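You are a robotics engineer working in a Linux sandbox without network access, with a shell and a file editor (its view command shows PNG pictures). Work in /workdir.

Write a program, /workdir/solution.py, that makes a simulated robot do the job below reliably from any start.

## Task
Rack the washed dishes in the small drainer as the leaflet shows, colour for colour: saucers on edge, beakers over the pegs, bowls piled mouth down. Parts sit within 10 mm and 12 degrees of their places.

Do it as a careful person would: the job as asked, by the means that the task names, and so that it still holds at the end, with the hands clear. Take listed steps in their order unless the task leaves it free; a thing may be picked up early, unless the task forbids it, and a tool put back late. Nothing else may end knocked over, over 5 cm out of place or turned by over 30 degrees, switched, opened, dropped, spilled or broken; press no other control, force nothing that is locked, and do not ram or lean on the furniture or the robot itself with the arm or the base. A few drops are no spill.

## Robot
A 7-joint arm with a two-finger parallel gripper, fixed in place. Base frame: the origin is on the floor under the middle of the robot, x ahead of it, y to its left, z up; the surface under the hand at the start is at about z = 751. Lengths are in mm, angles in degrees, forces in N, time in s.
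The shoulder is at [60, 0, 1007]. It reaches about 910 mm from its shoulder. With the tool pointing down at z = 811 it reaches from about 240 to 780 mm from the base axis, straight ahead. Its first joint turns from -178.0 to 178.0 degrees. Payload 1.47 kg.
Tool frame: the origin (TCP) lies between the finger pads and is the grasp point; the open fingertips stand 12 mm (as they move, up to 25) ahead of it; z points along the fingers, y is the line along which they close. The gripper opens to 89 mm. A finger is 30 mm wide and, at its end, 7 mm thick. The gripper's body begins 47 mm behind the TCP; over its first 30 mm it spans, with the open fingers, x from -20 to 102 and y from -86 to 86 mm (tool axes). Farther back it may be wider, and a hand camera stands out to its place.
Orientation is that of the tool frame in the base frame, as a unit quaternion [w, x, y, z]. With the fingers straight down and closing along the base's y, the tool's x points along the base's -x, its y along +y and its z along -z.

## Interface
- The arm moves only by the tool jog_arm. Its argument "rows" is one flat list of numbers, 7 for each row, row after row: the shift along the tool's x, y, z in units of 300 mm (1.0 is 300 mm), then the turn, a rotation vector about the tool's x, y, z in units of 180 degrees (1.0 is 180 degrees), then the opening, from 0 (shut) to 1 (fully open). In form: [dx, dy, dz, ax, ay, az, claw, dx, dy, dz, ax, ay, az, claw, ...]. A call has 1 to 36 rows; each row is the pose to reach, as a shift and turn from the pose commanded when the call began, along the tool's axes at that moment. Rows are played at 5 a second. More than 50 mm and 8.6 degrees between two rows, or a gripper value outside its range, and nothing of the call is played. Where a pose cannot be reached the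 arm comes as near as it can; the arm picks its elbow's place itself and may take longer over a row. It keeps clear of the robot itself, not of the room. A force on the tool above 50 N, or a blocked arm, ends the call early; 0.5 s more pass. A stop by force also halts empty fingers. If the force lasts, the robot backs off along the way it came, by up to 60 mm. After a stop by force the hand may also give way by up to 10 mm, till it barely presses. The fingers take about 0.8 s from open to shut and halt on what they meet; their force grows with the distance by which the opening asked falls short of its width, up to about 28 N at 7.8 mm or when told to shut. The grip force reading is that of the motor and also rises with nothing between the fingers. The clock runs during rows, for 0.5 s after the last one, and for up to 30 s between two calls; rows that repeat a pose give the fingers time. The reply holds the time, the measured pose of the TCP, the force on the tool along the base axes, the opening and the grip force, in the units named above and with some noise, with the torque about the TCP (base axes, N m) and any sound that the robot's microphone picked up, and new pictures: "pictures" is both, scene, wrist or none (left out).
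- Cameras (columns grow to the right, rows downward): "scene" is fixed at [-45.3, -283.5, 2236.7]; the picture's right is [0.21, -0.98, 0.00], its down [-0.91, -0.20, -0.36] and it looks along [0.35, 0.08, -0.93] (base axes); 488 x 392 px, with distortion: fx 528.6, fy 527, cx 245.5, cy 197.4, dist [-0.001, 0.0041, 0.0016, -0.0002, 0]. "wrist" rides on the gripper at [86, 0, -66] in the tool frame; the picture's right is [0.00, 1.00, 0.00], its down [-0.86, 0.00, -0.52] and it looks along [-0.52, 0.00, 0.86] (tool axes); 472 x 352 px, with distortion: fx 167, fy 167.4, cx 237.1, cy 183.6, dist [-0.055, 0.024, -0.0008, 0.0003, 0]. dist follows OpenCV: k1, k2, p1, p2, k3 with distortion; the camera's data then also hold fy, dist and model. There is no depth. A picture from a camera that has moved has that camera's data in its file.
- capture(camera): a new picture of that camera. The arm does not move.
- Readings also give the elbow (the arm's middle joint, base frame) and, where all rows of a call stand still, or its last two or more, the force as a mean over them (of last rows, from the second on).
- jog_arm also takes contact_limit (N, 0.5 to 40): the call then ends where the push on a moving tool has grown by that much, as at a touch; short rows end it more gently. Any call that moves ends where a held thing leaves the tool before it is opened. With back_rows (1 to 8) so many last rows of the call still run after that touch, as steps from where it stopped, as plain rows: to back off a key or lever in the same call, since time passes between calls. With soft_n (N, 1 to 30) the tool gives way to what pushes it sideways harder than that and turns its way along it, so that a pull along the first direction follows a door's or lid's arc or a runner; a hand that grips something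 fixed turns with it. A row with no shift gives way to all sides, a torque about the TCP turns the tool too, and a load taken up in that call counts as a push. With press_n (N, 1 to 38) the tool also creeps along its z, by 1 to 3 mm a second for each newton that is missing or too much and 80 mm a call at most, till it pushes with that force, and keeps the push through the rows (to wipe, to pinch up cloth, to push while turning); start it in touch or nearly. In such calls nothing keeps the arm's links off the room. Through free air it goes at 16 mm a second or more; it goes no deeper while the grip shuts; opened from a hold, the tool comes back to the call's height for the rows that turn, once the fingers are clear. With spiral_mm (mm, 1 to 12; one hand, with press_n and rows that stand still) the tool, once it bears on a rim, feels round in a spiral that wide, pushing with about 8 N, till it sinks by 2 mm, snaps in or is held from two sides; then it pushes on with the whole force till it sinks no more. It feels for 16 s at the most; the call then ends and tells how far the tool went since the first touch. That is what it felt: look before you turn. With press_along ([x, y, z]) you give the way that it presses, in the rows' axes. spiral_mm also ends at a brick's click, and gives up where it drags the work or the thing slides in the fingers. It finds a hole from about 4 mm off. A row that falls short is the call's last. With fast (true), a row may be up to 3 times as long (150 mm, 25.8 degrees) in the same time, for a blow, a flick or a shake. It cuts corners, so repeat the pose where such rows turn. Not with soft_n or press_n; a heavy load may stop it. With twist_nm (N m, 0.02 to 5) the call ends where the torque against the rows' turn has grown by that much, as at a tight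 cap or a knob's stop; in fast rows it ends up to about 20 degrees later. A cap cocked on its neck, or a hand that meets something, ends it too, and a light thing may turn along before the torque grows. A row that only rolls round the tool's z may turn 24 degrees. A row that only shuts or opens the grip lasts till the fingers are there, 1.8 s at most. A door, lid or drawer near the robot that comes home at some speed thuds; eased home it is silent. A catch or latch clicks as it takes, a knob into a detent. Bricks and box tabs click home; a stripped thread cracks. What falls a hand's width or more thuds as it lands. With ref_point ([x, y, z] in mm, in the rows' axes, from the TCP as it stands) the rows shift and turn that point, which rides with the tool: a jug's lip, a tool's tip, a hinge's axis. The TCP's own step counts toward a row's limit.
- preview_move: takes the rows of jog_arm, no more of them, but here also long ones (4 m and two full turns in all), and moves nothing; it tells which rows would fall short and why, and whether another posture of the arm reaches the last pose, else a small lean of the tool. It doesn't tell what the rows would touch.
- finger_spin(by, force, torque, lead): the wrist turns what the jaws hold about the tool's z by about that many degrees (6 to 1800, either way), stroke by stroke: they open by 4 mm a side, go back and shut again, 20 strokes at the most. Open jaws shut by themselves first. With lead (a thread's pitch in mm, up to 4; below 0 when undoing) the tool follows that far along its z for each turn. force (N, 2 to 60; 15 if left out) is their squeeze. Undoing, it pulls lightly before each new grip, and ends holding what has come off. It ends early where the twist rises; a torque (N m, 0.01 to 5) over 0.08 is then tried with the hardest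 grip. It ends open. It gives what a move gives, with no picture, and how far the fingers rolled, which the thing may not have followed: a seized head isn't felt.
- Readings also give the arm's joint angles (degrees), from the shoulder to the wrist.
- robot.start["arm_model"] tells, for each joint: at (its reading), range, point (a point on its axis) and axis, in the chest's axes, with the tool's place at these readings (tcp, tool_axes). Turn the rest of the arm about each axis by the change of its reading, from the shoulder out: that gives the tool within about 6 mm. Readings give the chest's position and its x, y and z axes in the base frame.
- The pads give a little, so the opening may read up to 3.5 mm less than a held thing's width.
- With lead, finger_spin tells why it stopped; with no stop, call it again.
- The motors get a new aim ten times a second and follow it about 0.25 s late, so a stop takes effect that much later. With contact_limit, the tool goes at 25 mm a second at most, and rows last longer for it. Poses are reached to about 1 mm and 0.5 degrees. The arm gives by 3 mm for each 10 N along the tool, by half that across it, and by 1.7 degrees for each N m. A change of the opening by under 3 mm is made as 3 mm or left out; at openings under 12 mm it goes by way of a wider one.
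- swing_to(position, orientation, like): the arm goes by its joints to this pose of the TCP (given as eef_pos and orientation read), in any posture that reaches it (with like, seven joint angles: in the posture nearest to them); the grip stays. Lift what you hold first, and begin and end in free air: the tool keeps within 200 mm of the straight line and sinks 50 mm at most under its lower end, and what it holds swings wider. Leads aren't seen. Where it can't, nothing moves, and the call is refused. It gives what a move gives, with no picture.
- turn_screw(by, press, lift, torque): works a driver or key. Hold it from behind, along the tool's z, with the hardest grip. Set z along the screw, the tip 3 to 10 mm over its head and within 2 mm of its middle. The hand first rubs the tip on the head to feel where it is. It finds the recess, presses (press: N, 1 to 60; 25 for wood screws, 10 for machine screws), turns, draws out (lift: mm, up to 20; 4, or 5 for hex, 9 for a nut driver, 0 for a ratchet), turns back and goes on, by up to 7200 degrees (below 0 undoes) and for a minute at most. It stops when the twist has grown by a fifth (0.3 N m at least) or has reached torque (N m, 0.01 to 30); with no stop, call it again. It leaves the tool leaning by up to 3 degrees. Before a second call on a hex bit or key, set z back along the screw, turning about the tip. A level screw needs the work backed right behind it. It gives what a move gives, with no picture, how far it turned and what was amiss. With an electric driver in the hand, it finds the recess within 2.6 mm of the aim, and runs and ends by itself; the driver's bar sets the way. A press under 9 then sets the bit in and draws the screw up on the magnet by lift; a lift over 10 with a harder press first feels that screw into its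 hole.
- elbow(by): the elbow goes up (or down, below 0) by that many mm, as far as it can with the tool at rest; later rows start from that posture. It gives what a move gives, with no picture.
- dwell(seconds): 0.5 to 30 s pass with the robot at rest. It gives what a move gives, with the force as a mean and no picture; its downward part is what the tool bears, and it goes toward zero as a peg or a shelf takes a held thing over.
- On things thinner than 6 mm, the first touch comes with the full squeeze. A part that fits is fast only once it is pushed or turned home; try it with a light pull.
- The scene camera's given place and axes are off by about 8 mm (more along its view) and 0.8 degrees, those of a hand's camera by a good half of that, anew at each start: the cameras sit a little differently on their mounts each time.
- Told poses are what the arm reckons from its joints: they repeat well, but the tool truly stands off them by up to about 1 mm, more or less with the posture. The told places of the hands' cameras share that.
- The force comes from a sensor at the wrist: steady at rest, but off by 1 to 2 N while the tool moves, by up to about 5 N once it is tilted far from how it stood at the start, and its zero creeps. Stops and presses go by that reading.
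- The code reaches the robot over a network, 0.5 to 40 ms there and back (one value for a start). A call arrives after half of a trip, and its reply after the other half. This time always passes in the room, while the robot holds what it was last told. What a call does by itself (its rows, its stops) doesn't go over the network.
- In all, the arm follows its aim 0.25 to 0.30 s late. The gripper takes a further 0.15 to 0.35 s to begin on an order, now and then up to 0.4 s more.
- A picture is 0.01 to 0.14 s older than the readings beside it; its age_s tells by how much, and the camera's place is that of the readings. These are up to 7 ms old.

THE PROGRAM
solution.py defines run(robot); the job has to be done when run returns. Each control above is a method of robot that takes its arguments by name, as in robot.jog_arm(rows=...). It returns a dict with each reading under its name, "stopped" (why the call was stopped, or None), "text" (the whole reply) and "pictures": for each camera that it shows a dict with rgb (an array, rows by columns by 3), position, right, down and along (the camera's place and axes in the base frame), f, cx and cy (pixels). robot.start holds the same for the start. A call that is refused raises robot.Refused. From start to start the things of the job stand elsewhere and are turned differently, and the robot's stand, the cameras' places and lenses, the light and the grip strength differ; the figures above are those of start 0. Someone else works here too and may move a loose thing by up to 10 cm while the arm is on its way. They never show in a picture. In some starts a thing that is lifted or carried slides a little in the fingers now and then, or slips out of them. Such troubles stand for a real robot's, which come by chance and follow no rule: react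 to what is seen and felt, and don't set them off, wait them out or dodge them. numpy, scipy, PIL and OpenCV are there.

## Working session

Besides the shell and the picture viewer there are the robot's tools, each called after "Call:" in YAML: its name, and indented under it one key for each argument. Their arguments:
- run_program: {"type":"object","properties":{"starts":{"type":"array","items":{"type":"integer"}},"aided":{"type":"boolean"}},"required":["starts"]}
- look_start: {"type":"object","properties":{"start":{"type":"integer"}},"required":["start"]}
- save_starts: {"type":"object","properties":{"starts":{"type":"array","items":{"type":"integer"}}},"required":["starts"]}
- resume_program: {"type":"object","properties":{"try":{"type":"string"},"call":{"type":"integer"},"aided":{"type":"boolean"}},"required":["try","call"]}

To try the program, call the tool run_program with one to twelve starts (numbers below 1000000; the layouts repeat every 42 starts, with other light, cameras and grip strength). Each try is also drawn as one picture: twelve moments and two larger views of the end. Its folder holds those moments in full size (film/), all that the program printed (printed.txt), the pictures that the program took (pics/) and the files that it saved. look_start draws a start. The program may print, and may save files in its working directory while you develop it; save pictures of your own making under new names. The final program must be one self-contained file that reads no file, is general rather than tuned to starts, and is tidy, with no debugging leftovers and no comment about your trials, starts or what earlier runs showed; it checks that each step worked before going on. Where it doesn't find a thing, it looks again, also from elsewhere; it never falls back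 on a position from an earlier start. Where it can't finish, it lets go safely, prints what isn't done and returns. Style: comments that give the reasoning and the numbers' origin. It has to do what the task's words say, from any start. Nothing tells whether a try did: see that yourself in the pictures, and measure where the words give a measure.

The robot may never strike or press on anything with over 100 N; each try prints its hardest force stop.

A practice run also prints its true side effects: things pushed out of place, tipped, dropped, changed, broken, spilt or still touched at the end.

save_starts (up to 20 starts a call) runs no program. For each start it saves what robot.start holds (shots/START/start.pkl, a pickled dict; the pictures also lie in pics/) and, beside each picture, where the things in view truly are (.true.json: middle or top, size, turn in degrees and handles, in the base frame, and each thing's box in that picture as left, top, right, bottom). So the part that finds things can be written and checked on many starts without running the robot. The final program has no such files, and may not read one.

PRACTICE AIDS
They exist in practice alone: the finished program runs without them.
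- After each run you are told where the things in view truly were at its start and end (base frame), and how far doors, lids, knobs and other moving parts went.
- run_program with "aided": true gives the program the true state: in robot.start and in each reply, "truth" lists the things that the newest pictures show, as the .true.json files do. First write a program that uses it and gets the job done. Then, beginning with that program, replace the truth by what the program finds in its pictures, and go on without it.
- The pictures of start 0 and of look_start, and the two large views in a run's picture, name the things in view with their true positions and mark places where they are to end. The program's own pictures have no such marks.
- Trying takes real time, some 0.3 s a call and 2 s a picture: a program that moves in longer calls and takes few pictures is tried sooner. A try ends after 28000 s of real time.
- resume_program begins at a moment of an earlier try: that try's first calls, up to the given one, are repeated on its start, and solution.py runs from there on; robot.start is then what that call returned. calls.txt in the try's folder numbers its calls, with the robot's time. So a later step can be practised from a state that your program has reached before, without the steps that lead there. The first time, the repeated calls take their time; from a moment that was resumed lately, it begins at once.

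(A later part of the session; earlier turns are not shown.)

View /workdir/v/a.png

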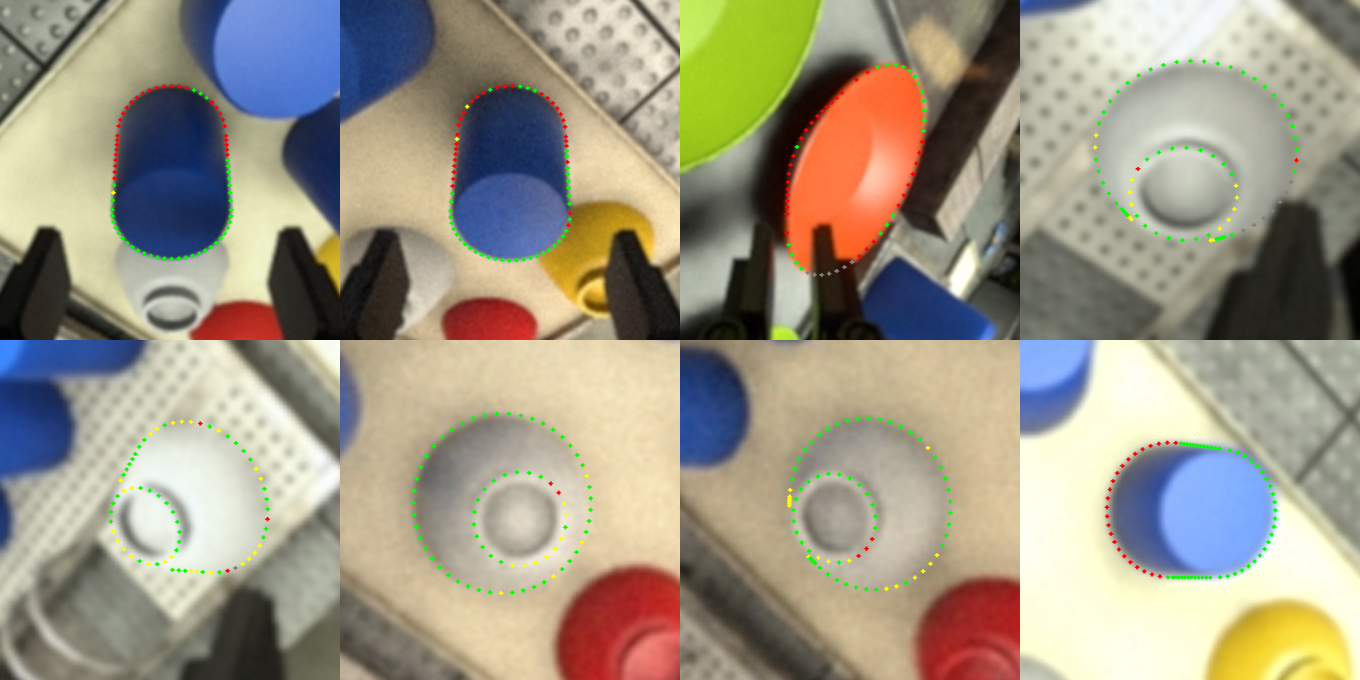

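```bash
cd /workdir && wc -l src/*.py && cat src/p0_head.py src/p1_view.py
```

```text
  119 src/p0_head.py
  195 src/p1_view.py
  220 src/p2_dish.py
  221 src/p3_arm.py
   92 src/p4_plan.py
  275 src/p5_job.py
 1122 total
"""Rack the washed dishes in the small drainer, as the leaflet shows."""
from collections import namedtuple
from contextlib import contextmanager
from functools import cached_property
from itertools import islice, product

import cv2
import numpy as np
from scipy import ndimage
from scipy.optimize import least_squares
from scipy.spatial import cKDTree
from scipy.spatial.transform import Rotation

X, Y, Z = np.eye(3)

HOLE_PITCH = 11.0
HOLES = np.array(
    [(-154.8 + HOLE_PITCH * i, -1.9 + HOLE_PITCH * j, 0) for i in range(29) for j in range(9)]
    + [(26.2 + HOLE_PITCH * i, -84.9 + HOLE_PITCH * j, 0) for i in range(13) for j in range(6)])
RING = np.array([92.0, -54.0, 0.0])
RING_RADIUS = 33.0
PLATE_HEIGHT = 24.0
TRAY_FLOOR = -20.0
PEGS = (-129, -43, 43, 129)
PEG_ROW = 56
HOOPS = (-152, -114, -76, -38, 0)
HOOP_ROW = -58

Shape = namedtuple("Shape", "name radius height wall foot_ring resting opening held lead drop")
BEAKER = Shape("beaker", 34, 78, ((25.6, -37.5), (33.7, 39)), 0,
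               resting=-1, opening=76, held=(50, 68), lead=50, drop=80)
BOWL = Shape("bowl", 46, 48, ((28.2, -13.8), (45.9, 23)), 21,
             resting=-1, opening=54, held=(34, 43), lead=30, drop=50)
SAUCER = Shape("saucer", 58, 25, ((36, -12.5), (58.3, 10.8)), 0,
               resting=1, opening=14, held=(1.5, 9), lead=35, drop=95)
LEAFLET = ([(BEAKER, "blue", (x, PEG_ROW, 39), -Z) for x in PEGS]
           + [(BOWL, colour, RING + (23 + 13 * k) * Z, -Z)
              for k, colour in enumerate(("white", "red", "yellow"))]
           + [(SAUCER, colour, (x + 19, HOOP_ROW, 45.5), X)
              for x, colour in zip(HOOPS, ("orange", "green", "orange", "green"))])
COUNTER = 751
HUES = {"red": (0, 20), "orange": (16, 22), "yellow": (50, 18), "green": (80, 25), "blue": (220, 25)}
SEARCH = 260


def unit(v):
    return np.asarray(v, float) / max(np.linalg.norm(v), 1e-9)


def turn(axis, degrees):
    return Rotation.from_rotvec(unit(axis) * np.radians(degrees)).as_matrix()


def level(degrees):
    """The level unit vector with this heading."""
    return np.array([np.cos(np.radians(degrees)), np.sin(np.radians(degrees)), 0.0])


def heading(v):
    return np.degrees(np.arctan2(v[1], v[0]))


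def spokes(count):
    """So many level unit vectors, evenly round the circle."""
    angles = np.linspace(0, 2 * np.pi, count, endpoint=False)
    return np.column_stack([np.cos(angles), np.sin(angles), np.zeros(count)])


def dotted(a, b, spacing):
    """Points from a to b, ends included, no farther apart than spacing."""
    length = np.linalg.norm(np.subtract(b, a), axis=-1).max()
    return np.linspace(a, b, int(length / spacing) + 2)


def tipping(a, b):
    """The rotation vector of the shortest turn from direction a to direction b."""
    across = np.cross(a, b)
    return unit(across) * np.arctan2(np.linalg.norm(across), a @ b)


def angle_between(a, b):
    return np.degrees(np.arccos(np.clip(unit(a) @ unit(b), -1, 1)))


def axes_along(z, x):
    """Axes with this z, and their x as near to the given one as can be."""
    z = unit(z)
    y = unit(np.cross(z, x))
    return np.column_stack([np.cross(y, z), y, z])


class Pose:
    """A frame: its origin p and its axes, the columns of R."""

    def __init__(self, p, R):
        self.p, self.R = np.array(p, float), np.array(R, float)

    def out(self, points):
        return np.asarray(points, float) @ self.R.T + self.p

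    def into(self, points):
        return (np.asarray(points, float) - self.p) @ self.R

    def shifted(self, by):
        return Pose(self.p + by, self.R)

    def backed(self, mm):
        """The pose drawn back along its own z."""
        return self.shifted(-mm * self.R[:, 2])

    def at_height(self, z):
        return Pose([*self.p[:2], z], self.R)

    def near(self, other, mm, degrees):
        twist = Rotation.from_matrix(self.R.T @ other.R).magnitude()
        return np.linalg.norm(self.p - other.p) < mm and np.degrees(twist) < degrees


ORIGIN = Pose(np.zeros(3), np.eye(3))


# ---------------------------------------------------------------- cameras

class View:
    """A picture with its camera.

    mount corrects the camera's told place: a shift (mm) and a rotation
    vector (radians), both in the camera's own axes.
    """

    def __init__(self, picture, mount=np.zeros(6)):
        self.rgb = np.asarray(picture["rgb"], np.float32)
        self.focal = np.array([picture["f"], picture.get("fy", picture["f"])])
        self.centre = np.array([picture["cx"], picture["cy"]])
        self.dist = np.array(picture.get("dist", np.zeros(5)), float)
        self.told = Pose(picture["position"], np.column_stack(
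            [picture["right"], picture["down"], picture["along"]]))
        self.remount(mount)

    def remount(self, mount):
        self.eye = Pose(self.told.out(mount[:3]),
                        self.told.R @ Rotation.from_rotvec(mount[3:]).as_matrix())

    def project(self, points):
        """Pixels of base-frame points; what is behind the camera lands far outside."""
        local = self.eye.into(points)
        depth = np.maximum(local[..., 2], 1e-3)
        x, y = (np.clip(local[..., k] / depth, -4, 4) for k in (0, 1))
        k1, k2, p1, p2, k3 = self.dist
        r2 = np.minimum(x * x + y * y, 4)  # the lens model holds only to the corners
        radial = 1 + r2 * (k1 + r2 * (k2 + r2 * k3))
        bent = np.stack([x * radial + 2 * p1 * x * y + p2 * (r2 + 2 * x * x),
                         y * radial + p1 * (r2 + 2 * y * y) + 2 * p2 * x * y], -1)
        return bent * self.focal + self.centre

    def rays(self, pixels):
        """Unit lines of sight through pixels, in the base frame."""
        bent = (np.asarray(pixels, float).reshape(-1, 1, 2) - self.centre) / self.focal
        flat = cv2.undistortPointsIter(bent, np.eye(3), self.dist, None, None,
                                       (cv2.TERM_CRITERIA_COUNT, 30, 0)).reshape(-1, 2)
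        rays = np.column_stack([flat, np.ones(len(flat))]) @ self.eye.R.T
        return rays / np.linalg.norm(rays, axis=1, keepdims=True)

    def inside(self, pixels, margin=2):
        size = np.array(self.rgb.shape[1::-1])
        return np.all((pixels >= margin) & (pixels <= size - 1 - margin), axis=-1)

    def plan(self, middle, half, step):
        """A level square grid round middle: its points, and their pixels."""
        ticks = np.arange(-half, half + step / 2, step)
        points = middle + ticks[None, :, None] * X + ticks[:, None, None] * Y
        return points, self.project(points)


def sample(image, pixels):
    """The image at a two-dimensional array of pixels."""
    return cv2.remap(image, pixels.astype(np.float32), None, cv2.INTER_LINEAR,
                     borderMode=cv2.BORDER_REPLICATE)


def blur(image, sigma):
    return cv2.GaussianBlur(image, (0, 0), sigma)


def log_grey(view):
    """Brightness on a scale on which contrasts don't depend on the light."""
    return np.log(view.rgb.mean(axis=2) + 10)


# ---------------------------------------------------------------- seeing the drainer

def find_rings(view, height):
    """(contrast, place) of what looks like the drainer's dark ring, best first."""
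    step = 3.0
    points, pixels = view.plan(np.array([200.0, 0.0, height]), 750, step)
    grey = sample(log_grey(view), pixels)
    contrasts = []
    for angle in range(0, 360, 20):
        def at(radius):
            by = np.round(level(angle) * radius / step).astype(int)
            return np.roll(grey, (-by[1], -by[0]), (0, 1))
        wall = np.minimum.reduce([at(RING_RADIUS + d) for d in (-3, 0, 3)])
        contrasts.append(np.minimum(at(RING_RADIUS - 12), at(RING_RADIUS + 12)) - wall)
    # Three quarters of the way round have to be dark; a finger may hide the rest.
    score = np.sort(contrasts, axis=0)[4] * view.inside(pixels)
    peaks = (score == ndimage.maximum_filter(score, 15)) & (score > 0.12)
    return sorted(zip(score[peaks], points[peaks]), key=lambda ring: -ring[0])


def ring_seen(view, drainer):
    """The share of the ring that shows dark where this pose of the drainer puts it."""
    radii = RING_RADIUS + np.array([-12, 0, 12])
    points = drainer.out(RING + 4 * Z + radii[:, None, None] * spokes(24))
    inner, wall, outer = sample(view.rgb, view.project(points)).mean(axis=2)
    return np.mean(wall < 0.7 * np.minimum(inner, outer))


def find_holes(view, middle):
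    """Small dark spots on the level of middle: places, pixels and contrasts."""
    points, pixels = view.plan(middle, 310, 1.0)
    grey = sample(log_grey(view), pixels)
    smooth = blur(grey, 1.2)
    # A hole is darker than all eight of its sides; a wire or an edge is not.
    sides = [np.roll(smooth, by, (0, 1)) for by in
             ((5, 0), (-5, 0), (0, 5), (0, -5), (4, 4), (4, -4), (-4, 4), (-4, -4))]
    contrast = np.minimum.reduce(sides) - smooth
    spot = blur(grey, 3.5) - blur(grey, 1.6)
    peaks = (spot == ndimage.maximum_filter(spot, 7)) & (contrast > 0.04) & view.inside(pixels, 5)
    rows, cols = (index + 6 for index in np.nonzero(peaks[6:-6, 6:-6]))
    places = points[rows, cols]
    for k, (dr, dc) in enumerate(((0, 1), (1, 0))):  # the top of a parabola through the peak
        before, peak, after = (spot[rows + n * dr, cols + n * dc] for n in (-1, 0, 1))
        places[:, k] += 0.5 * (after - before) / np.maximum(2 * peak - before - after, 1e-6)
    return places, view.project(places), contrast[rows, cols]


def match_holes(view, middle):
    """Lay the drainer's hole pattern on the picture, whichever way it is turned.

    Returns the drainer's pose, the matched holes of the pattern and their
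    pixels, or None.
    """
    places, pixels, contrast = find_holes(view, middle)
    if len(places) < 40:
        return None
    # Neighbouring holes give the rows' direction, and by their spacing the
    # plate's height. The counter's dimples are faint and so count for little.
    a, b = cKDTree(places).query_pairs(HOLE_PITCH * 1.2, output_type="ndarray").T
    links = places[a] - places[b]
    lengths = np.linalg.norm(links, axis=1)
    weights = np.minimum(np.minimum(contrast[a], contrast[b]), 0.3) ** 2
    weights *= lengths > HOLE_PITCH * 0.8
    phases = np.exp(4j * np.arctan2(links[:, 1], links[:, 0]))
    weights *= np.real(phases * np.conj(unit_phase(weights @ phases))) > 0.8
    if np.count_nonzero(weights) < 30:
        return None
    yaw = np.degrees(np.angle(weights @ phases)) / 4
    order = np.argsort(lengths)
    pitch = lengths[order][np.searchsorted(np.cumsum(weights[order]), weights.sum() / 2)]

    candidates = []
    strength = np.repeat(np.minimum(contrast, 0.15), len(HOLES))
    for stretch in (0.99, 1.0, 1.01):
        spots = view.eye.p + (places - view.eye.p) * stretch * HOLE_PITCH / pitch
        for quarter in range(4):
            # Every pairing of a spot with a hole votes for a place of the drainer.
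            guess = Pose([*middle[:2], spots[0, 2]], turn(Z, yaw + 90 * quarter))
            shifts = (guess.into(spots)[:, None] - HOLES).reshape(-1, 3)
            votes, edges, _ = np.histogram2d(shifts[:, 0], shifts[:, 1], 400,
                                             [[-200, 200]] * 2, weights=strength)
            votes = blur(votes, 1.3)
            peaks = (votes == ndimage.maximum_filter(votes, 7)) & (votes > 0.85 * votes.max())
            for i, j in zip(*np.nonzero(peaks)):
                # One row off, the pattern fits nearly as well; the ring settles that.
                pose = Pose(guess.out([edges[i] + 0.5, edges[j] + 0.5, 0]), guess.R)
                candidates.append((votes[i, j] * (1 + 0.3 * ring_seen(view, pose)), pose, spots))
    if not candidates:
        return None
    _, pose, scaled = max(candidates, key=lambda candidate: candidate[0])
    local = pose.into(scaled)[:, :2]
    pattern = cKDTree(HOLES[:, :2])
    for within in (2.5, 2.0, 1.2):  # an affine fit takes up what the camera's tilt is off
        gaps, nearest = pattern.query(local)
        good = gaps < within
        if good.sum() < 40:
            return None
        terms = np.column_stack([local, np.ones(len(local))])
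        local = terms @ np.linalg.lstsq(terms[good], HOLES[nearest[good], :2], rcond=None)[0]
    return pose, HOLES[nearest[good]], pixels[good]


def unit_phase(value):
    return value / max(abs(value), 1e-12)


def calibrate(sightings, guess):
    """The drainer's pose and the hand camera's mount that explain all sightings.

    Returns both, and the median miss in pixels.
    """
    def unpack(v):
        return Pose(guess.p + v[:3], turn(Z, v[3]) @ guess.R), np.r_[v[4:7], np.radians(v[7:])]

    def misses(v):
        pose, mount = unpack(v)
        parts = []
        for view, holes, pixels in sightings:
            view.remount(mount)
            parts.append((view.project(pose.out(holes)) - pixels).ravel())
        # The mount is known to be off by about 5 mm and half a degree.
        return np.concatenate(parts + [v[4:7] / 5, v[7:] / 0.5])

    fit = least_squares(misses, np.zeros(10), loss="soft_l1", f_scale=0.7)
    return (*unpack(fit.x), np.median(np.abs(misses(fit.x))))
```

```bash
cd /workdir && cat src/p2_dish.py
```

```text
# ---------------------------------------------------------------- seeing the dishes

class Dish:
    """A dish, or the place for one. Its axis points from its foot to its mouth."""

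    def __init__(self, shape, colour, middle, axis):
        self.shape, self.colour = shape, colour
        self.middle, self.axis = np.array(middle, float), unit(axis)
        self.name = f"{colour} {shape.name}"

    def at(self, middle, axis):
        return Dish(self.shape, self.colour, middle, axis)

    def carried(self, start, end):
        """Where the dish gets to if it rides with a frame from pose start to pose end."""
        return self.at(end.out(start.into(self.middle)), end.R @ start.R.T @ self.axis)

    def near(self, other, mm, degrees):
        return (self.name == other.name and np.linalg.norm(self.middle - other.middle) < mm
                and angle_between(self.axis, other.axis) < degrees)

    def frame(self, toward=None):
        if toward is None:
            toward = Z if abs(self.axis[2]) < 0.9 else X
        return Pose(self.middle, axes_along(self.axis, toward))

    @cached_property
    def skin(self):
        """Points about 5 mm apart on the dish's foot and wall."""
        wall, end = self.shape.wall, -self.shape.height / 2
        foot = dotted((1, end), (self.shape.foot_ring or wall[0][0], end), 5)
        return self.frame().out(np.vstack(
            [r * spokes(int(1.3 * r)) + h * Z for r, h in (*foot, *dotted(*wall, 5))]))

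    def outline(self, eye):
        """The edges that show from eye.

        Gives points on them, the outward direction across the edge at each,
        and which of them belong to the foot ring.
        """
        frame = self.frame(eye - self.middle)
        aside, _, ahead = eye = frame.into(eye)
        (r0, h0), (r1, h1) = self.shape.wall
        # The wall faces the eye where the cosine round the axis is above this limit.
        limit = (r0 + (r1 - r0) * (ahead - h0) / (h1 - h0)) / max(aside, 1e-6)
        ring = spokes(48)
        faces = ring[:, 0] > limit
        arcs = [(r1, h1, ring[faces != (ahead > h1)])]
        if not self.shape.foot_ring:
            arcs.append((r0, h0, ring[faces != (ahead < h0)]))
        elif ahead < h0:
            arcs.append((self.shape.foot_ring, -self.shape.height / 2, ring[::2]))
        points = [r * arc + h * Z for r, h, arc in arcs]
        tangents = [np.cross(Z, arc) for _, _, arc in arcs]
        for side in (-1, 1) if abs(limit) < 1 else ():
            spoke = np.array([limit, side * np.sqrt(1 - limit ** 2), 0])
            line = dotted(r0 * spoke + h0 * Z, r1 * spoke + h1 * Z, 6)
            points.append(line[1:-1])
            tangents.append(np.diff(line[1:], axis=0))
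        points = np.vstack(points)
        across = np.cross(np.vstack(tangents), points - eye)
        across *= np.sign(np.sum(across[:, :2] * points[:, :2], axis=1, keepdims=True))
        across /= np.linalg.norm(across, axis=1, keepdims=True) + 1e-9
        return frame.out(points), across @ frame.R.T, points[:, 2] < h0 - 1


def ramp(value, low, high):
    return np.clip((value - low) / (high - low), 0, 1)


def colour_masks(rgb):
    """For each of the dishes' colours, how much each pixel has it (0 to 1)."""
    hue, saturation, value = cv2.split(cv2.cvtColor(blur(rgb, 0.6) / 255, cv2.COLOR_RGB2HSV))
    masks = {"white": ramp(saturation, 0.35, 0.2) * ramp(value, 0.15, 0.25)}
    vivid = ramp(saturation, 0.3, 0.5) * ramp(value, 0.08, 0.16)
    for colour, (middle, spread) in HUES.items():
        masks[colour] = vivid * ramp(np.abs((hue - middle + 180) % 360 - 180), spread + 3, spread - 3)
    return masks


def blot(mask, view, points):
    """Strike out of the mask what a body with these corners covers, and a little more."""
    hull = cv2.convexHull(np.round(view.project(points)).astype(np.int32))
    cv2.fillConvexPoly(mask, hull, 0)
    cv2.polylines(mask, [hull], True, 0, 5)


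class HandView(View):
    """A picture of the hand's camera, with its colours and the part that the hand leaves clear."""

    def __init__(self, picture, mount, tool, gap):
        super().__init__(picture, mount)
        self.masks = colour_masks(self.rgb)
        smooth = blur(self.rgb, 0.5) / 160
        self.tone = smooth ** 1.6  # near to linear light, in which blur leaves an edge where it is
        grey = smooth.mean(axis=2) + 0.1
        self.rough = blur(np.abs(grey - blur(grey, 1.5)) / grey, 1)
        self.plain = self.masks["white"] * (self.rough < 0.014)
        self.masks["white"] *= cv2.dilate(self.plain, np.ones((7, 7)))
        self.clear = np.ones(self.rgb.shape[:2], np.float32)
        self.clear[int(self.project(tool.out([27, 0, -47]))[1]):] = 0  # the gripper's body
        for block in finger_blocks(gap):
            blot(self.clear, self, tool.out(block.reshape(-1, 3)))

    def clear_for(self, dish, others):
        """The part of the picture in which nothing known stands before the dish."""
        clear = self.clear.copy()
        reach = np.linalg.norm(dish.middle - self.eye.p)
        for other in others:
            if (np.linalg.norm(other.middle - self.eye.p) < reach
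                    and np.linalg.norm(other.middle - dish.middle) < 200):
                blot(clear, self, other.skin)
        return clear


def trace_edges(dish, view, clear, reach):
    """Look for the dish's edge up to reach pixels either side of its outline.

    Gives, for each outline point: the point, the direction across, the size
    of a pixel there, whether it is in view, the edge's offset in pixels and
    whether an edge was found.
    """
    points, across, on_foot = dish.outline(view.eye.p)
    pixel = np.linalg.norm(points - view.eye.p, axis=1) / view.focal[0]
    steps = np.arange(-reach - 2.5, reach + 2.6, 0.5)
    lines = view.project(points[:, None] + (across * pixel[:, None])[:, None] * steps[:, None])
    tone, own = sample(view.tone, lines), sample(view.masks[dish.colour], lines)
    free = sample(clear, lines) * view.inside(lines)
    change = np.linalg.norm(tone[:, 5:-3] - tone[:, 3:-5], axis=2)
    # White may stand before white; any other colour has to end at the edge.
    gate = own[:, :-8].copy() if dish.colour == "white" else ramp(own[:, :-8] - own[:, 8:], 0.1, 0.5)
    # The foot ring's top catches more light than what lies round it.
    gate[on_foot] = (tone[:, 3:-5].sum(axis=2) > tone[:, 5:-3].sum(axis=2))[on_foot]
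    strength = change * gate * free[:, 4:-4]
    peaks = (change[:, 1:-1] >= change[:, :-2]) & (change[:, 1:-1] > change[:, 2:])
    nearness = np.exp(-(steps[5:-5] / reach) ** 2)
    best = np.argmax(peaks * np.sqrt(strength[:, 1:-1]) * nearness, axis=1)
    each = np.arange(len(points))
    before, peak, after = (change[each, best + k] for k in range(3))
    offset = steps[best + 5] + 0.25 * (after - before) / np.maximum(2 * peak - before - after, 1e-6)
    shows = free[:, len(steps) // 2] > 0.5
    found = shows & peaks[each, best] & (strength[each, best + 1] > 0.05)
    return points, across, pixel, shows, offset * found, found


def support(dish, views, clears):
    """The share of the outline that is in view, and the share of that which lies on edges."""
    _, _, pixel, shows, offset, found = (np.concatenate(part) for part in zip(
        *(trace_edges(dish, view, clear, 4) for view, clear in zip(views, clears))))
    return shows.mean(), np.sum(found & (np.abs(offset) < np.maximum(1, 1.5 / pixel))) / max(shows.sum(), 1)


def fit(guess, views, others, slack=(10, 10, 10, 10, 10, 10), axes=np.eye(3), reach=12):
    """Pull a dish's outline onto the edges in the views.

    slack is how far the guess may be off along and about axes (mm, degrees).
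    Gives the dish, and its support.
    """
    clears = [view.clear_for(guess, others) for view in views]
    prior = np.kron(np.eye(2), axes.T) / np.r_[slack[:3], np.radians(slack[3:])][:, None]
    dish = guess
    for reach in np.geomspace(reach, 2, 6).round():
        points, across, pixel, _, offset, found = (np.concatenate(part) for part in zip(
            *(trace_edges(dish, view, clear, reach) for view, clear in zip(views, clears))))
        J = np.hstack([across, np.cross(points - dish.middle, across)]) / pixel[:, None]
        strayed = np.r_[dish.middle - guess.middle, tipping(guess.axis, dish.axis)]
        step = np.zeros(6)
        for scale in (reach, reach / 2, reach / 4):  # stray edges count less and less
            weights = found / (1 + ((offset - J @ step) / scale) ** 2) ** 2 / reach ** 2
            step = np.linalg.solve(J.T * weights @ J + prior.T @ prior,
                                   J.T @ (weights * offset) - prior.T @ prior @ strayed)
        dish = dish.at(dish.middle + step[:3], Rotation.from_rotvec(step[3:]).apply(dish.axis))
    return (dish, *support(dish, views, clears))


def coverage(views, masks, middle, inner, outer):
    """Points of a level grid, and how much of a ring round each the views' masks cover."""
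    step, covered = 2.5, []
    for view, mask in zip(views, masks):
        points, pixels = view.plan(middle, SEARCH, step)
        covered.append(sample(mask, pixels) * view.inside(pixels))
    ticks = step * np.arange(-(outer // step), outer // step + 1)
    radii = np.hypot(*np.meshgrid(ticks, ticks))
    ring = (radii >= inner) & (radii <= outer)
    return points, cv2.filter2D(np.min(covered, axis=0), -1, ring / ring.sum())


def seeds(shape, colour, views, ground):
    """Likely middles of such a dish round a spot on the ground, likeliest first."""
    middle = ground + shape.height / 2 * Z
    if colour == "white":
        # Much is white here. The bowl is a smooth wall between two circles of edges.
        points, score = coverage(views, [view.plain for view in views], middle, 31, 39)
        for radius, height in ((shape.foot_ring, shape.height), (shape.radius, 0)):
            score *= coverage(views, [ramp(view.rough, 0.002, 0.014) for view in views],
                              ground + height * Z, radius - 2, radius + 2)[1]
    else:
        points, score = coverage(views, [view.masks[colour] for view in views], middle, 0, shape.radius)
    for _ in range(12):
        best = np.unravel_index(np.argmax(score), score.shape)
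        if score[best] < 0.15:
            return
        yield points[best]
        score[np.linalg.norm(points - points[best], axis=2) < 1.1 * shape.radius] = 0


def recognise(guess, views, others):
    """The dish that lies about as guessed, and the share of its outline that bears this out."""
    reach = 6 if guess.colour == "white" else 12
    dish = fit(guess, views, others, slack=(30, 30, 10, 1, 1, 1), reach=reach)[0]
    dish, shown, share = fit(dish, views, others, reach=6)
    return dish, share * (shown > 0.4)


def tumbled(dish):
    """The dish every way up, about 45 degrees apart, where it is and lying on top of something."""
    axes = [Z, -Z] + [spoke + slope * Z for spoke in spokes(8) for slope in (-1.2, 0, 1.2)]
    return [dish.at(dish.middle + rise * Z, axis) for rise in (0, 50) for axis in axes]
```

```bash
cd /workdir && cat src/p3_arm.py src/p4_plan.py
```

```text
# ---------------------------------------------------------------- the arm

FULL_GAP = 88.9
MAX_ROWS = 36
DOWN = np.diag([1.0, -1.0, -1.0])  # fingers down, camera on the far side: the wrist's mid-range


def tip_ahead(gap):
    """How far the fingertips stand ahead of the TCP.

    They swing on 55 mm links, which gives the stated 12 mm open and 25 mm at most.
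    """
    return np.sqrt(55 ** 2 - (gap / 2 - 9) ** 2) - 30


def block(*sections):
    """Corners of a body between two cross-sections, each (x from, x to, y from, y to, z)."""
    return np.array([[[(x, y, z) for x in (x0, x1)] for y in (y0, y1)]
                     for x0, x1, y0, y1, z in sections], float)


def finger_blocks(gap):
    """Both fingers in the tool frame: pad, knuckle and links, as the hand's camera shows them."""
    side, tip = gap / 2, tip_ahead(gap)
    sections = [(-15, 15, side, side + 7, tip), (-15, 15, side, side + 14, tip - 38),
                (-17, 17, side, side + 38, tip - 52), (-20, 20, 8, 58, -90)]
    return [block(*pair) * (1, mirror, 1) for pair in zip(sections, sections[1:]) for mirror in (1, -1)]


def hand_points(gap):
    """Points that fill the hand, in the tool frame. Body and camera have their stated size."""
    body = [block((-20, 102, -50, 50, -47), (-45, 105, -55, 55, -110)),
            block((-45, 45, -45, 45, -110), (-45, 45, -45, 45, -250))]
    points = []
    for blocks, spacing in ((finger_blocks(gap), 6), (body, 12)):
        for filled in blocks:
            for _ in range(3):
                filled = np.moveaxis(dotted(*filled, spacing), 0, 2)
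            points.append(filled.reshape(-1, 3))
    return np.vstack(points)


class Setback(Exception):
    """A step didn't work out; the job looks at things afresh and tries again."""


@contextmanager
def noted():
    """Tell of a setback, and carry on."""
    try:
        yield
    except Setback as setback:
        print("Setback:", setback)


class Kinematics:
    """The arm's own model, to choose poses that it reaches with room to spare."""

    def __init__(self, start):
        model = start["arm_model"]
        chest = Pose(start["chest position"], np.transpose(start["chest axes"]))
        self.at = np.array(model["at"])
        self.range = np.array(model["range"])
        self.points = chest.out(model["point"])
        self.axes = np.array([chest.R @ unit(axis) for axis in model["axis"]])
        self.tool = Pose(chest.out(model["tcp"]), chest.R @ np.transpose(model["tool_axes"]))
        self.shoulder = self.points[0]

    def forward(self, joints):
        """The tool's pose, and a point and the axis of each joint."""
        turns = Rotation.from_rotvec(self.axes * np.radians(joints - self.at)[:, None]).as_matrix()
        link, points, axes = Pose(np.zeros(3), np.eye(3)), [], []
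        for point, axis, R in zip(self.points, self.axes, turns):
            points.append(link.out(point))
            axes.append(link.R @ axis)
            link = Pose(link.out(point - R @ point), link.R @ R)
        return Pose(link.out(self.tool.p), link.R @ self.tool.R), np.array(points), np.array(axes)

    def posture(self, pose):
        """Joint angles for a pose with the elbow up (third joint at 0), or None."""
        wrist = pose.p - 200 * pose.R[:, 2] - self.shoulder
        roll = (heading(wrist) - heading(pose.R[:, 0]) + 180) % 360 - 180
        joints = np.array([heading(wrist), 10, 0, 100, 0, 60, roll])
        for _ in range(40):
            tool, points, axes = self.forward(joints)
            miss = np.r_[(pose.p - tool.p) / 300,
                         Rotation.from_matrix(pose.R @ tool.R.T).as_rotvec()]
            if np.linalg.norm(miss) < 2e-3:
                joints[6] = (joints[6] + 180) % 360 - 180
                return joints
            J = np.vstack([np.cross(axes, tool.p - points).T / 300, axes.T])
            J[:, 2] = 0
            change = J.T @ np.linalg.solve(J @ J.T + 1e-3 * np.eye(6), miss)
            joints += np.degrees(change) * min(1, 0.4 / np.abs(change).max())
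        return None

    def spare(self, pose):
        """Degrees that the tightest joint has left at a pose; below 0 if out of reach."""
        joints = self.posture(pose)
        if joints is None:
            return -90.0
        # Short of the joints' own ends, the arm is at full stretch with its fourth
        # joint near 20, and up against the camera's mast with its first near 118.
        return min(np.min(joints - self.range[:, 0]), np.min(self.range[:, 1] - joints),
                   joints[3] - 25, 2 * (118 - joints[0]))


class Arm:
    """Moves given as base-frame poses, on top of jog_arm's relative rows."""

    def __init__(self, robot):
        self.robot = robot
        self.model = Kinematics(robot.start)
        self.opening = robot.start["finger_gap"]
        self._take(robot.start)
        self.aim = self.pose

    def _take(self, reply):
        self.reading = reply
        self.gap = reply["finger_gap"]
        self.pose = Pose(reply["eef_pos"],
                         Rotation.from_quat(np.roll(reply["orientation"], -1)).as_matrix())

    def _rows(self, poses):
        rows = []
        for pose in poses:
            rotation = Rotation.from_matrix(self.aim.R.T @ pose.R).as_rotvec()
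            rows += [*self.aim.into(pose.p) / 300, *rotation / np.pi, min(self.opening / FULL_GAP, 1)]
        return [float(value) for value in rows]

    def _play(self, poses, **options):
        """Play poses as rows. True if the arm got through them."""
        for first in range(0, len(poses), MAX_ROWS):
            chunk = poses[first:first + MAX_ROWS]
            self._take(self.robot.jog_arm(rows=self._rows(chunk), **options))
            # Rows count from the commanded pose, which isn't told. After a
            # whole call it is the last row, give or take what the reading
            # shows; after a stop the reading is all there is.
            miss = self.pose.p - chunk[-1].p
            twist = Rotation.from_matrix(chunk[-1].R.T @ self.pose.R).as_rotvec()
            if (self.reading["stopped"] or np.linalg.norm(miss) > 5
                    or np.linalg.norm(twist) > np.radians(3)):
                self.aim = self.pose
                return False
            self.aim = Pose(chunk[-1].p + 0.4 * miss,
                            chunk[-1].R @ Rotation.from_rotvec(0.4 * twist).as_matrix())
        return True

    def split(self, pose):
        """Bearing from the shoulder, lean and spin: blending these never winds the wrist up."""
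        bearing = heading(pose.p - self.model.shoulder)
        R = turn(Z, -bearing) @ pose.R
        lean = tipping(-Z, R[:, 2])
        spin = heading(Rotation.from_rotvec(-lean).apply(R[:, 0]))
        return np.r_[pose.p, bearing, lean, spin]

    def line(self, start, end, step):
        """Rows from start to end, step mm and 7 degrees apart at most, eased at both ends."""
        a, b = self.split(start), self.split(end)
        if start.near(end, np.inf, 30):  # a small turn takes the short way, wound up or not
            b[7] += 360 * round((a[7] - b[7]) / 360)

        def blend(share):
            v = a + (b - a) * share
            return Pose(v[:3], turn(Z, v[3]) @ Rotation.from_rotvec(v[4:7]).as_matrix()
                        @ turn(Z, v[7]) @ DOWN)

        marks = Rotation.from_matrix([blend(share).R for share in np.linspace(0, 1, 9)])
        turning = 8 * np.degrees((marks[:-1].inv() * marks[1:]).magnitude().max())
        count = int(1.35 * max(np.linalg.norm(end.p - start.p) / step, turning / 7)) + 1
        shares = np.arange(1, count + 1) / count
        return [blend(s - 0.35 * np.sin(2 * np.pi * s) / (2 * np.pi)) for s in shares]

    def _lines(self, way, step):
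        return [pose for leg in zip((self.aim, *way), way) for pose in self.line(*leg, step)]

    def could_reach(self, *way):
        """Whether the arm would get through the poses, by the robot's own preview."""
        poses = self._lines(way, 40)
        thinned = poses[::-(len(poses) // MAX_ROWS + 1)][::-1]
        try:
            return "would fall short" not in self.robot.preview_move(rows=self._rows(thinned))["text"]
        except self.robot.Refused:
            return False

    def reach(self, *way, step=40, rest=0, **options):
        """Go through the poses in straight lines. True if nothing stopped the arm."""
        return self._play(self._lines(way, step) + [way[-1]] * rest, **options)

    def move(self, *way, **options):
        if not self.reach(*way, **options):
            raise Setback(self.reading["stopped"] or "the arm fell short of its aim")

    def grip(self, opening):
        """Set the fingers; the repeated rows cover their late start."""
        self.opening = opening
        self._play([self.aim] * 3)

    def raise_elbow(self):
        """Left to itself, the elbow wanders sideways and down, toward things on the counter."""
        joints = self.model.posture(self.pose)
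        if joints is not None:
            sag = self.model.forward(joints)[1][3, 2] - self.reading["elbow"][2]
            if sag > 15:
                self._take(self.robot.elbow(by=float(sag)))
                self.aim = self.pose

    def swing(self, pose):
        """Go to a pose by the joints, into the elbow-up posture."""
        joints = self.model.posture(pose)
        if joints is None:
            raise Setback("no posture reaches that pose")
        try:
            self._take(self.robot.swing_to(
                position=pose.p.tolist(), like=joints.tolist(),
                orientation=np.roll(Rotation.from_matrix(pose.R).as_quat(), 1).tolist()))
        except self.robot.Refused as refusal:
            raise Setback(str(refusal)) from refusal
        self.aim = self.pose


# ---------------------------------------------------------------- planning

def arch(foot, along, width, height):
    """Points on a wire that is bent into an upturned U."""
    bend = [foot + (height - width / 2) * Z + width / 2 * (x * along + y * Z)
            for x, y, _ in spokes(64)[:33]]
    return np.vstack([bend] + [dotted(end, end * (1, 1, 0), 4) for end in (bend[0], bend[-1])])


class Obstacles:
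    """What the hand and its load have to keep clear of."""

    def __init__(self, drainer, dishes):
        self.drainer = drainer
        wires = ([arch(np.array([x, PEG_ROW, 0]), X, 36, 62) for x in PEGS]
                 + [arch(np.array([x, HOOP_ROW, 0]), Y, 86, 65) for x in HOOPS])
        self.tree = cKDTree(np.vstack([drainer.out(np.vstack(wires))] + [dish.skin for dish in dishes]))

    def room(self, points):
        """The least distance of the points from wires and dishes, up to 20 mm."""
        low = points[points[:, 2] < self.tree.maxes[2] + 20]
        return self.tree.query(low, distance_upper_bound=20)[0].min(initial=20)

    def headroom(self, points):
        """The least height of the points over the drainer's plate or, beside it, the trays' floor."""
        x, y, z = self.drainer.into(points).T
        return np.min(z - np.where((np.abs(x) < 178) & (np.abs(y) < 109), 0, TRAY_FLOOR))

    def way(self, arm, start, goal, body):
        """Up, across and down, as high as it takes for body (in the tool frame) to pass."""
        for height in min(start.p[2], goal.p[2]) + np.arange(0, 260, 10):
            across = [pose.at_height(max(pose.p[2], height)) for pose in (start, goal)]
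            if all(self.headroom(swept) > 40 and self.room(swept) > 18 for swept in
                   (pose.out(body) for pose in across + arm.line(*across, 25))):
                break
        return across + [goal]


def grips(shape):
    """Ways to hold a dish, as poses of the tool in the dish's frame; the soundest first."""
    if shape is SAUCER:
        # Too wide for the fingers, so by its wall, 19 mm in from the rim.
        (r0, h0), (r1, h1) = shape.wall
        inward = unit([r0 - r1, 0, h0 - h1])
        rim = Pose([r1, 0, h1], axes_along(inward, -Y))
        return [Pose(rim.out([0, 3.5, 19 - tip_ahead(5)]), rim.R)]
    if shape is BOWL:
        # By its foot ring, the tips' lowest corner 1 mm short of the bowl's shoulder.
        return [Pose((shape.wall[0][1] - 1 - 15 * np.sin(np.radians(lean))) * Z, turn(Y, lean))
                .backed(tip_ahead(40)) for lean in (0, 10, 20)]
    return [Pose((abs(lean) / 5 - 20) * Z, turn(Y, lean)).backed(tip_ahead(58) - 14)
            for lean in (0, 10, 20, 30, 45, 60, -20, -35)]


def stances(arm, dish, grip, obstacles):
    """(comfort, pose) for this grip all round the dish, the handiest first.

    Comfort is 1 with 8 mm of room round the hand and 15 degrees left in every joint.
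    """
    frame, lead, hand = dish.frame(), dish.shape.lead, hand_points(dish.shape.opening)
    options = []
    for spin in range(0, 360, 15):
        spun = Pose(frame.p, frame.R @ turn(Z, spin))
        pose = Pose(spun.out(grip.p), spun.R @ grip.R)
        roll = abs(arm.split(pose)[7])
        if roll > 135 or pose.R[2, 2] > -0.3 or obstacles.headroom(pose.out(hand)) < -8:
            continue
        room = min(obstacles.room(pose.backed(back).out(hand)) for back in (0, lead / 2, lead))
        spare = min(arm.model.spare(pose), arm.model.spare(pose.shifted(110 * Z)))
        comfort = min(room / 8, spare / 15)
        if comfort > 0.3:
            # With comfort enough, steep fingers and an unwound wrist decide.
            merit = min(comfort, 1.5) - 2 * pose.R[2, 2] - roll / 300
            options.append((merit, comfort, pose))
    return [option[1:] for option in sorted(options, key=lambda option: -option[0])]


def plans(arm, dish, places, obstacles):
    """(pose to take the dish, pose to put it, place): the comfortable ones, then the tight ones."""
    tight = []
    for grip in grips(dish.shape):
        takes = stances(arm, dish, grip, obstacles)
        for place in places if takes else ():
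            for comfort, put in stances(arm, place, grip, obstacles)[:2]:
                for ease, take in takes:
                    if min(ease, comfort) >= 0.9:
                        yield take, put, place
                    else:
                        tight.append((min(ease, comfort), take, put, place))
    yield from (plan[1:] for plan in sorted(tight, key=lambda plan: -plan[0]))
```

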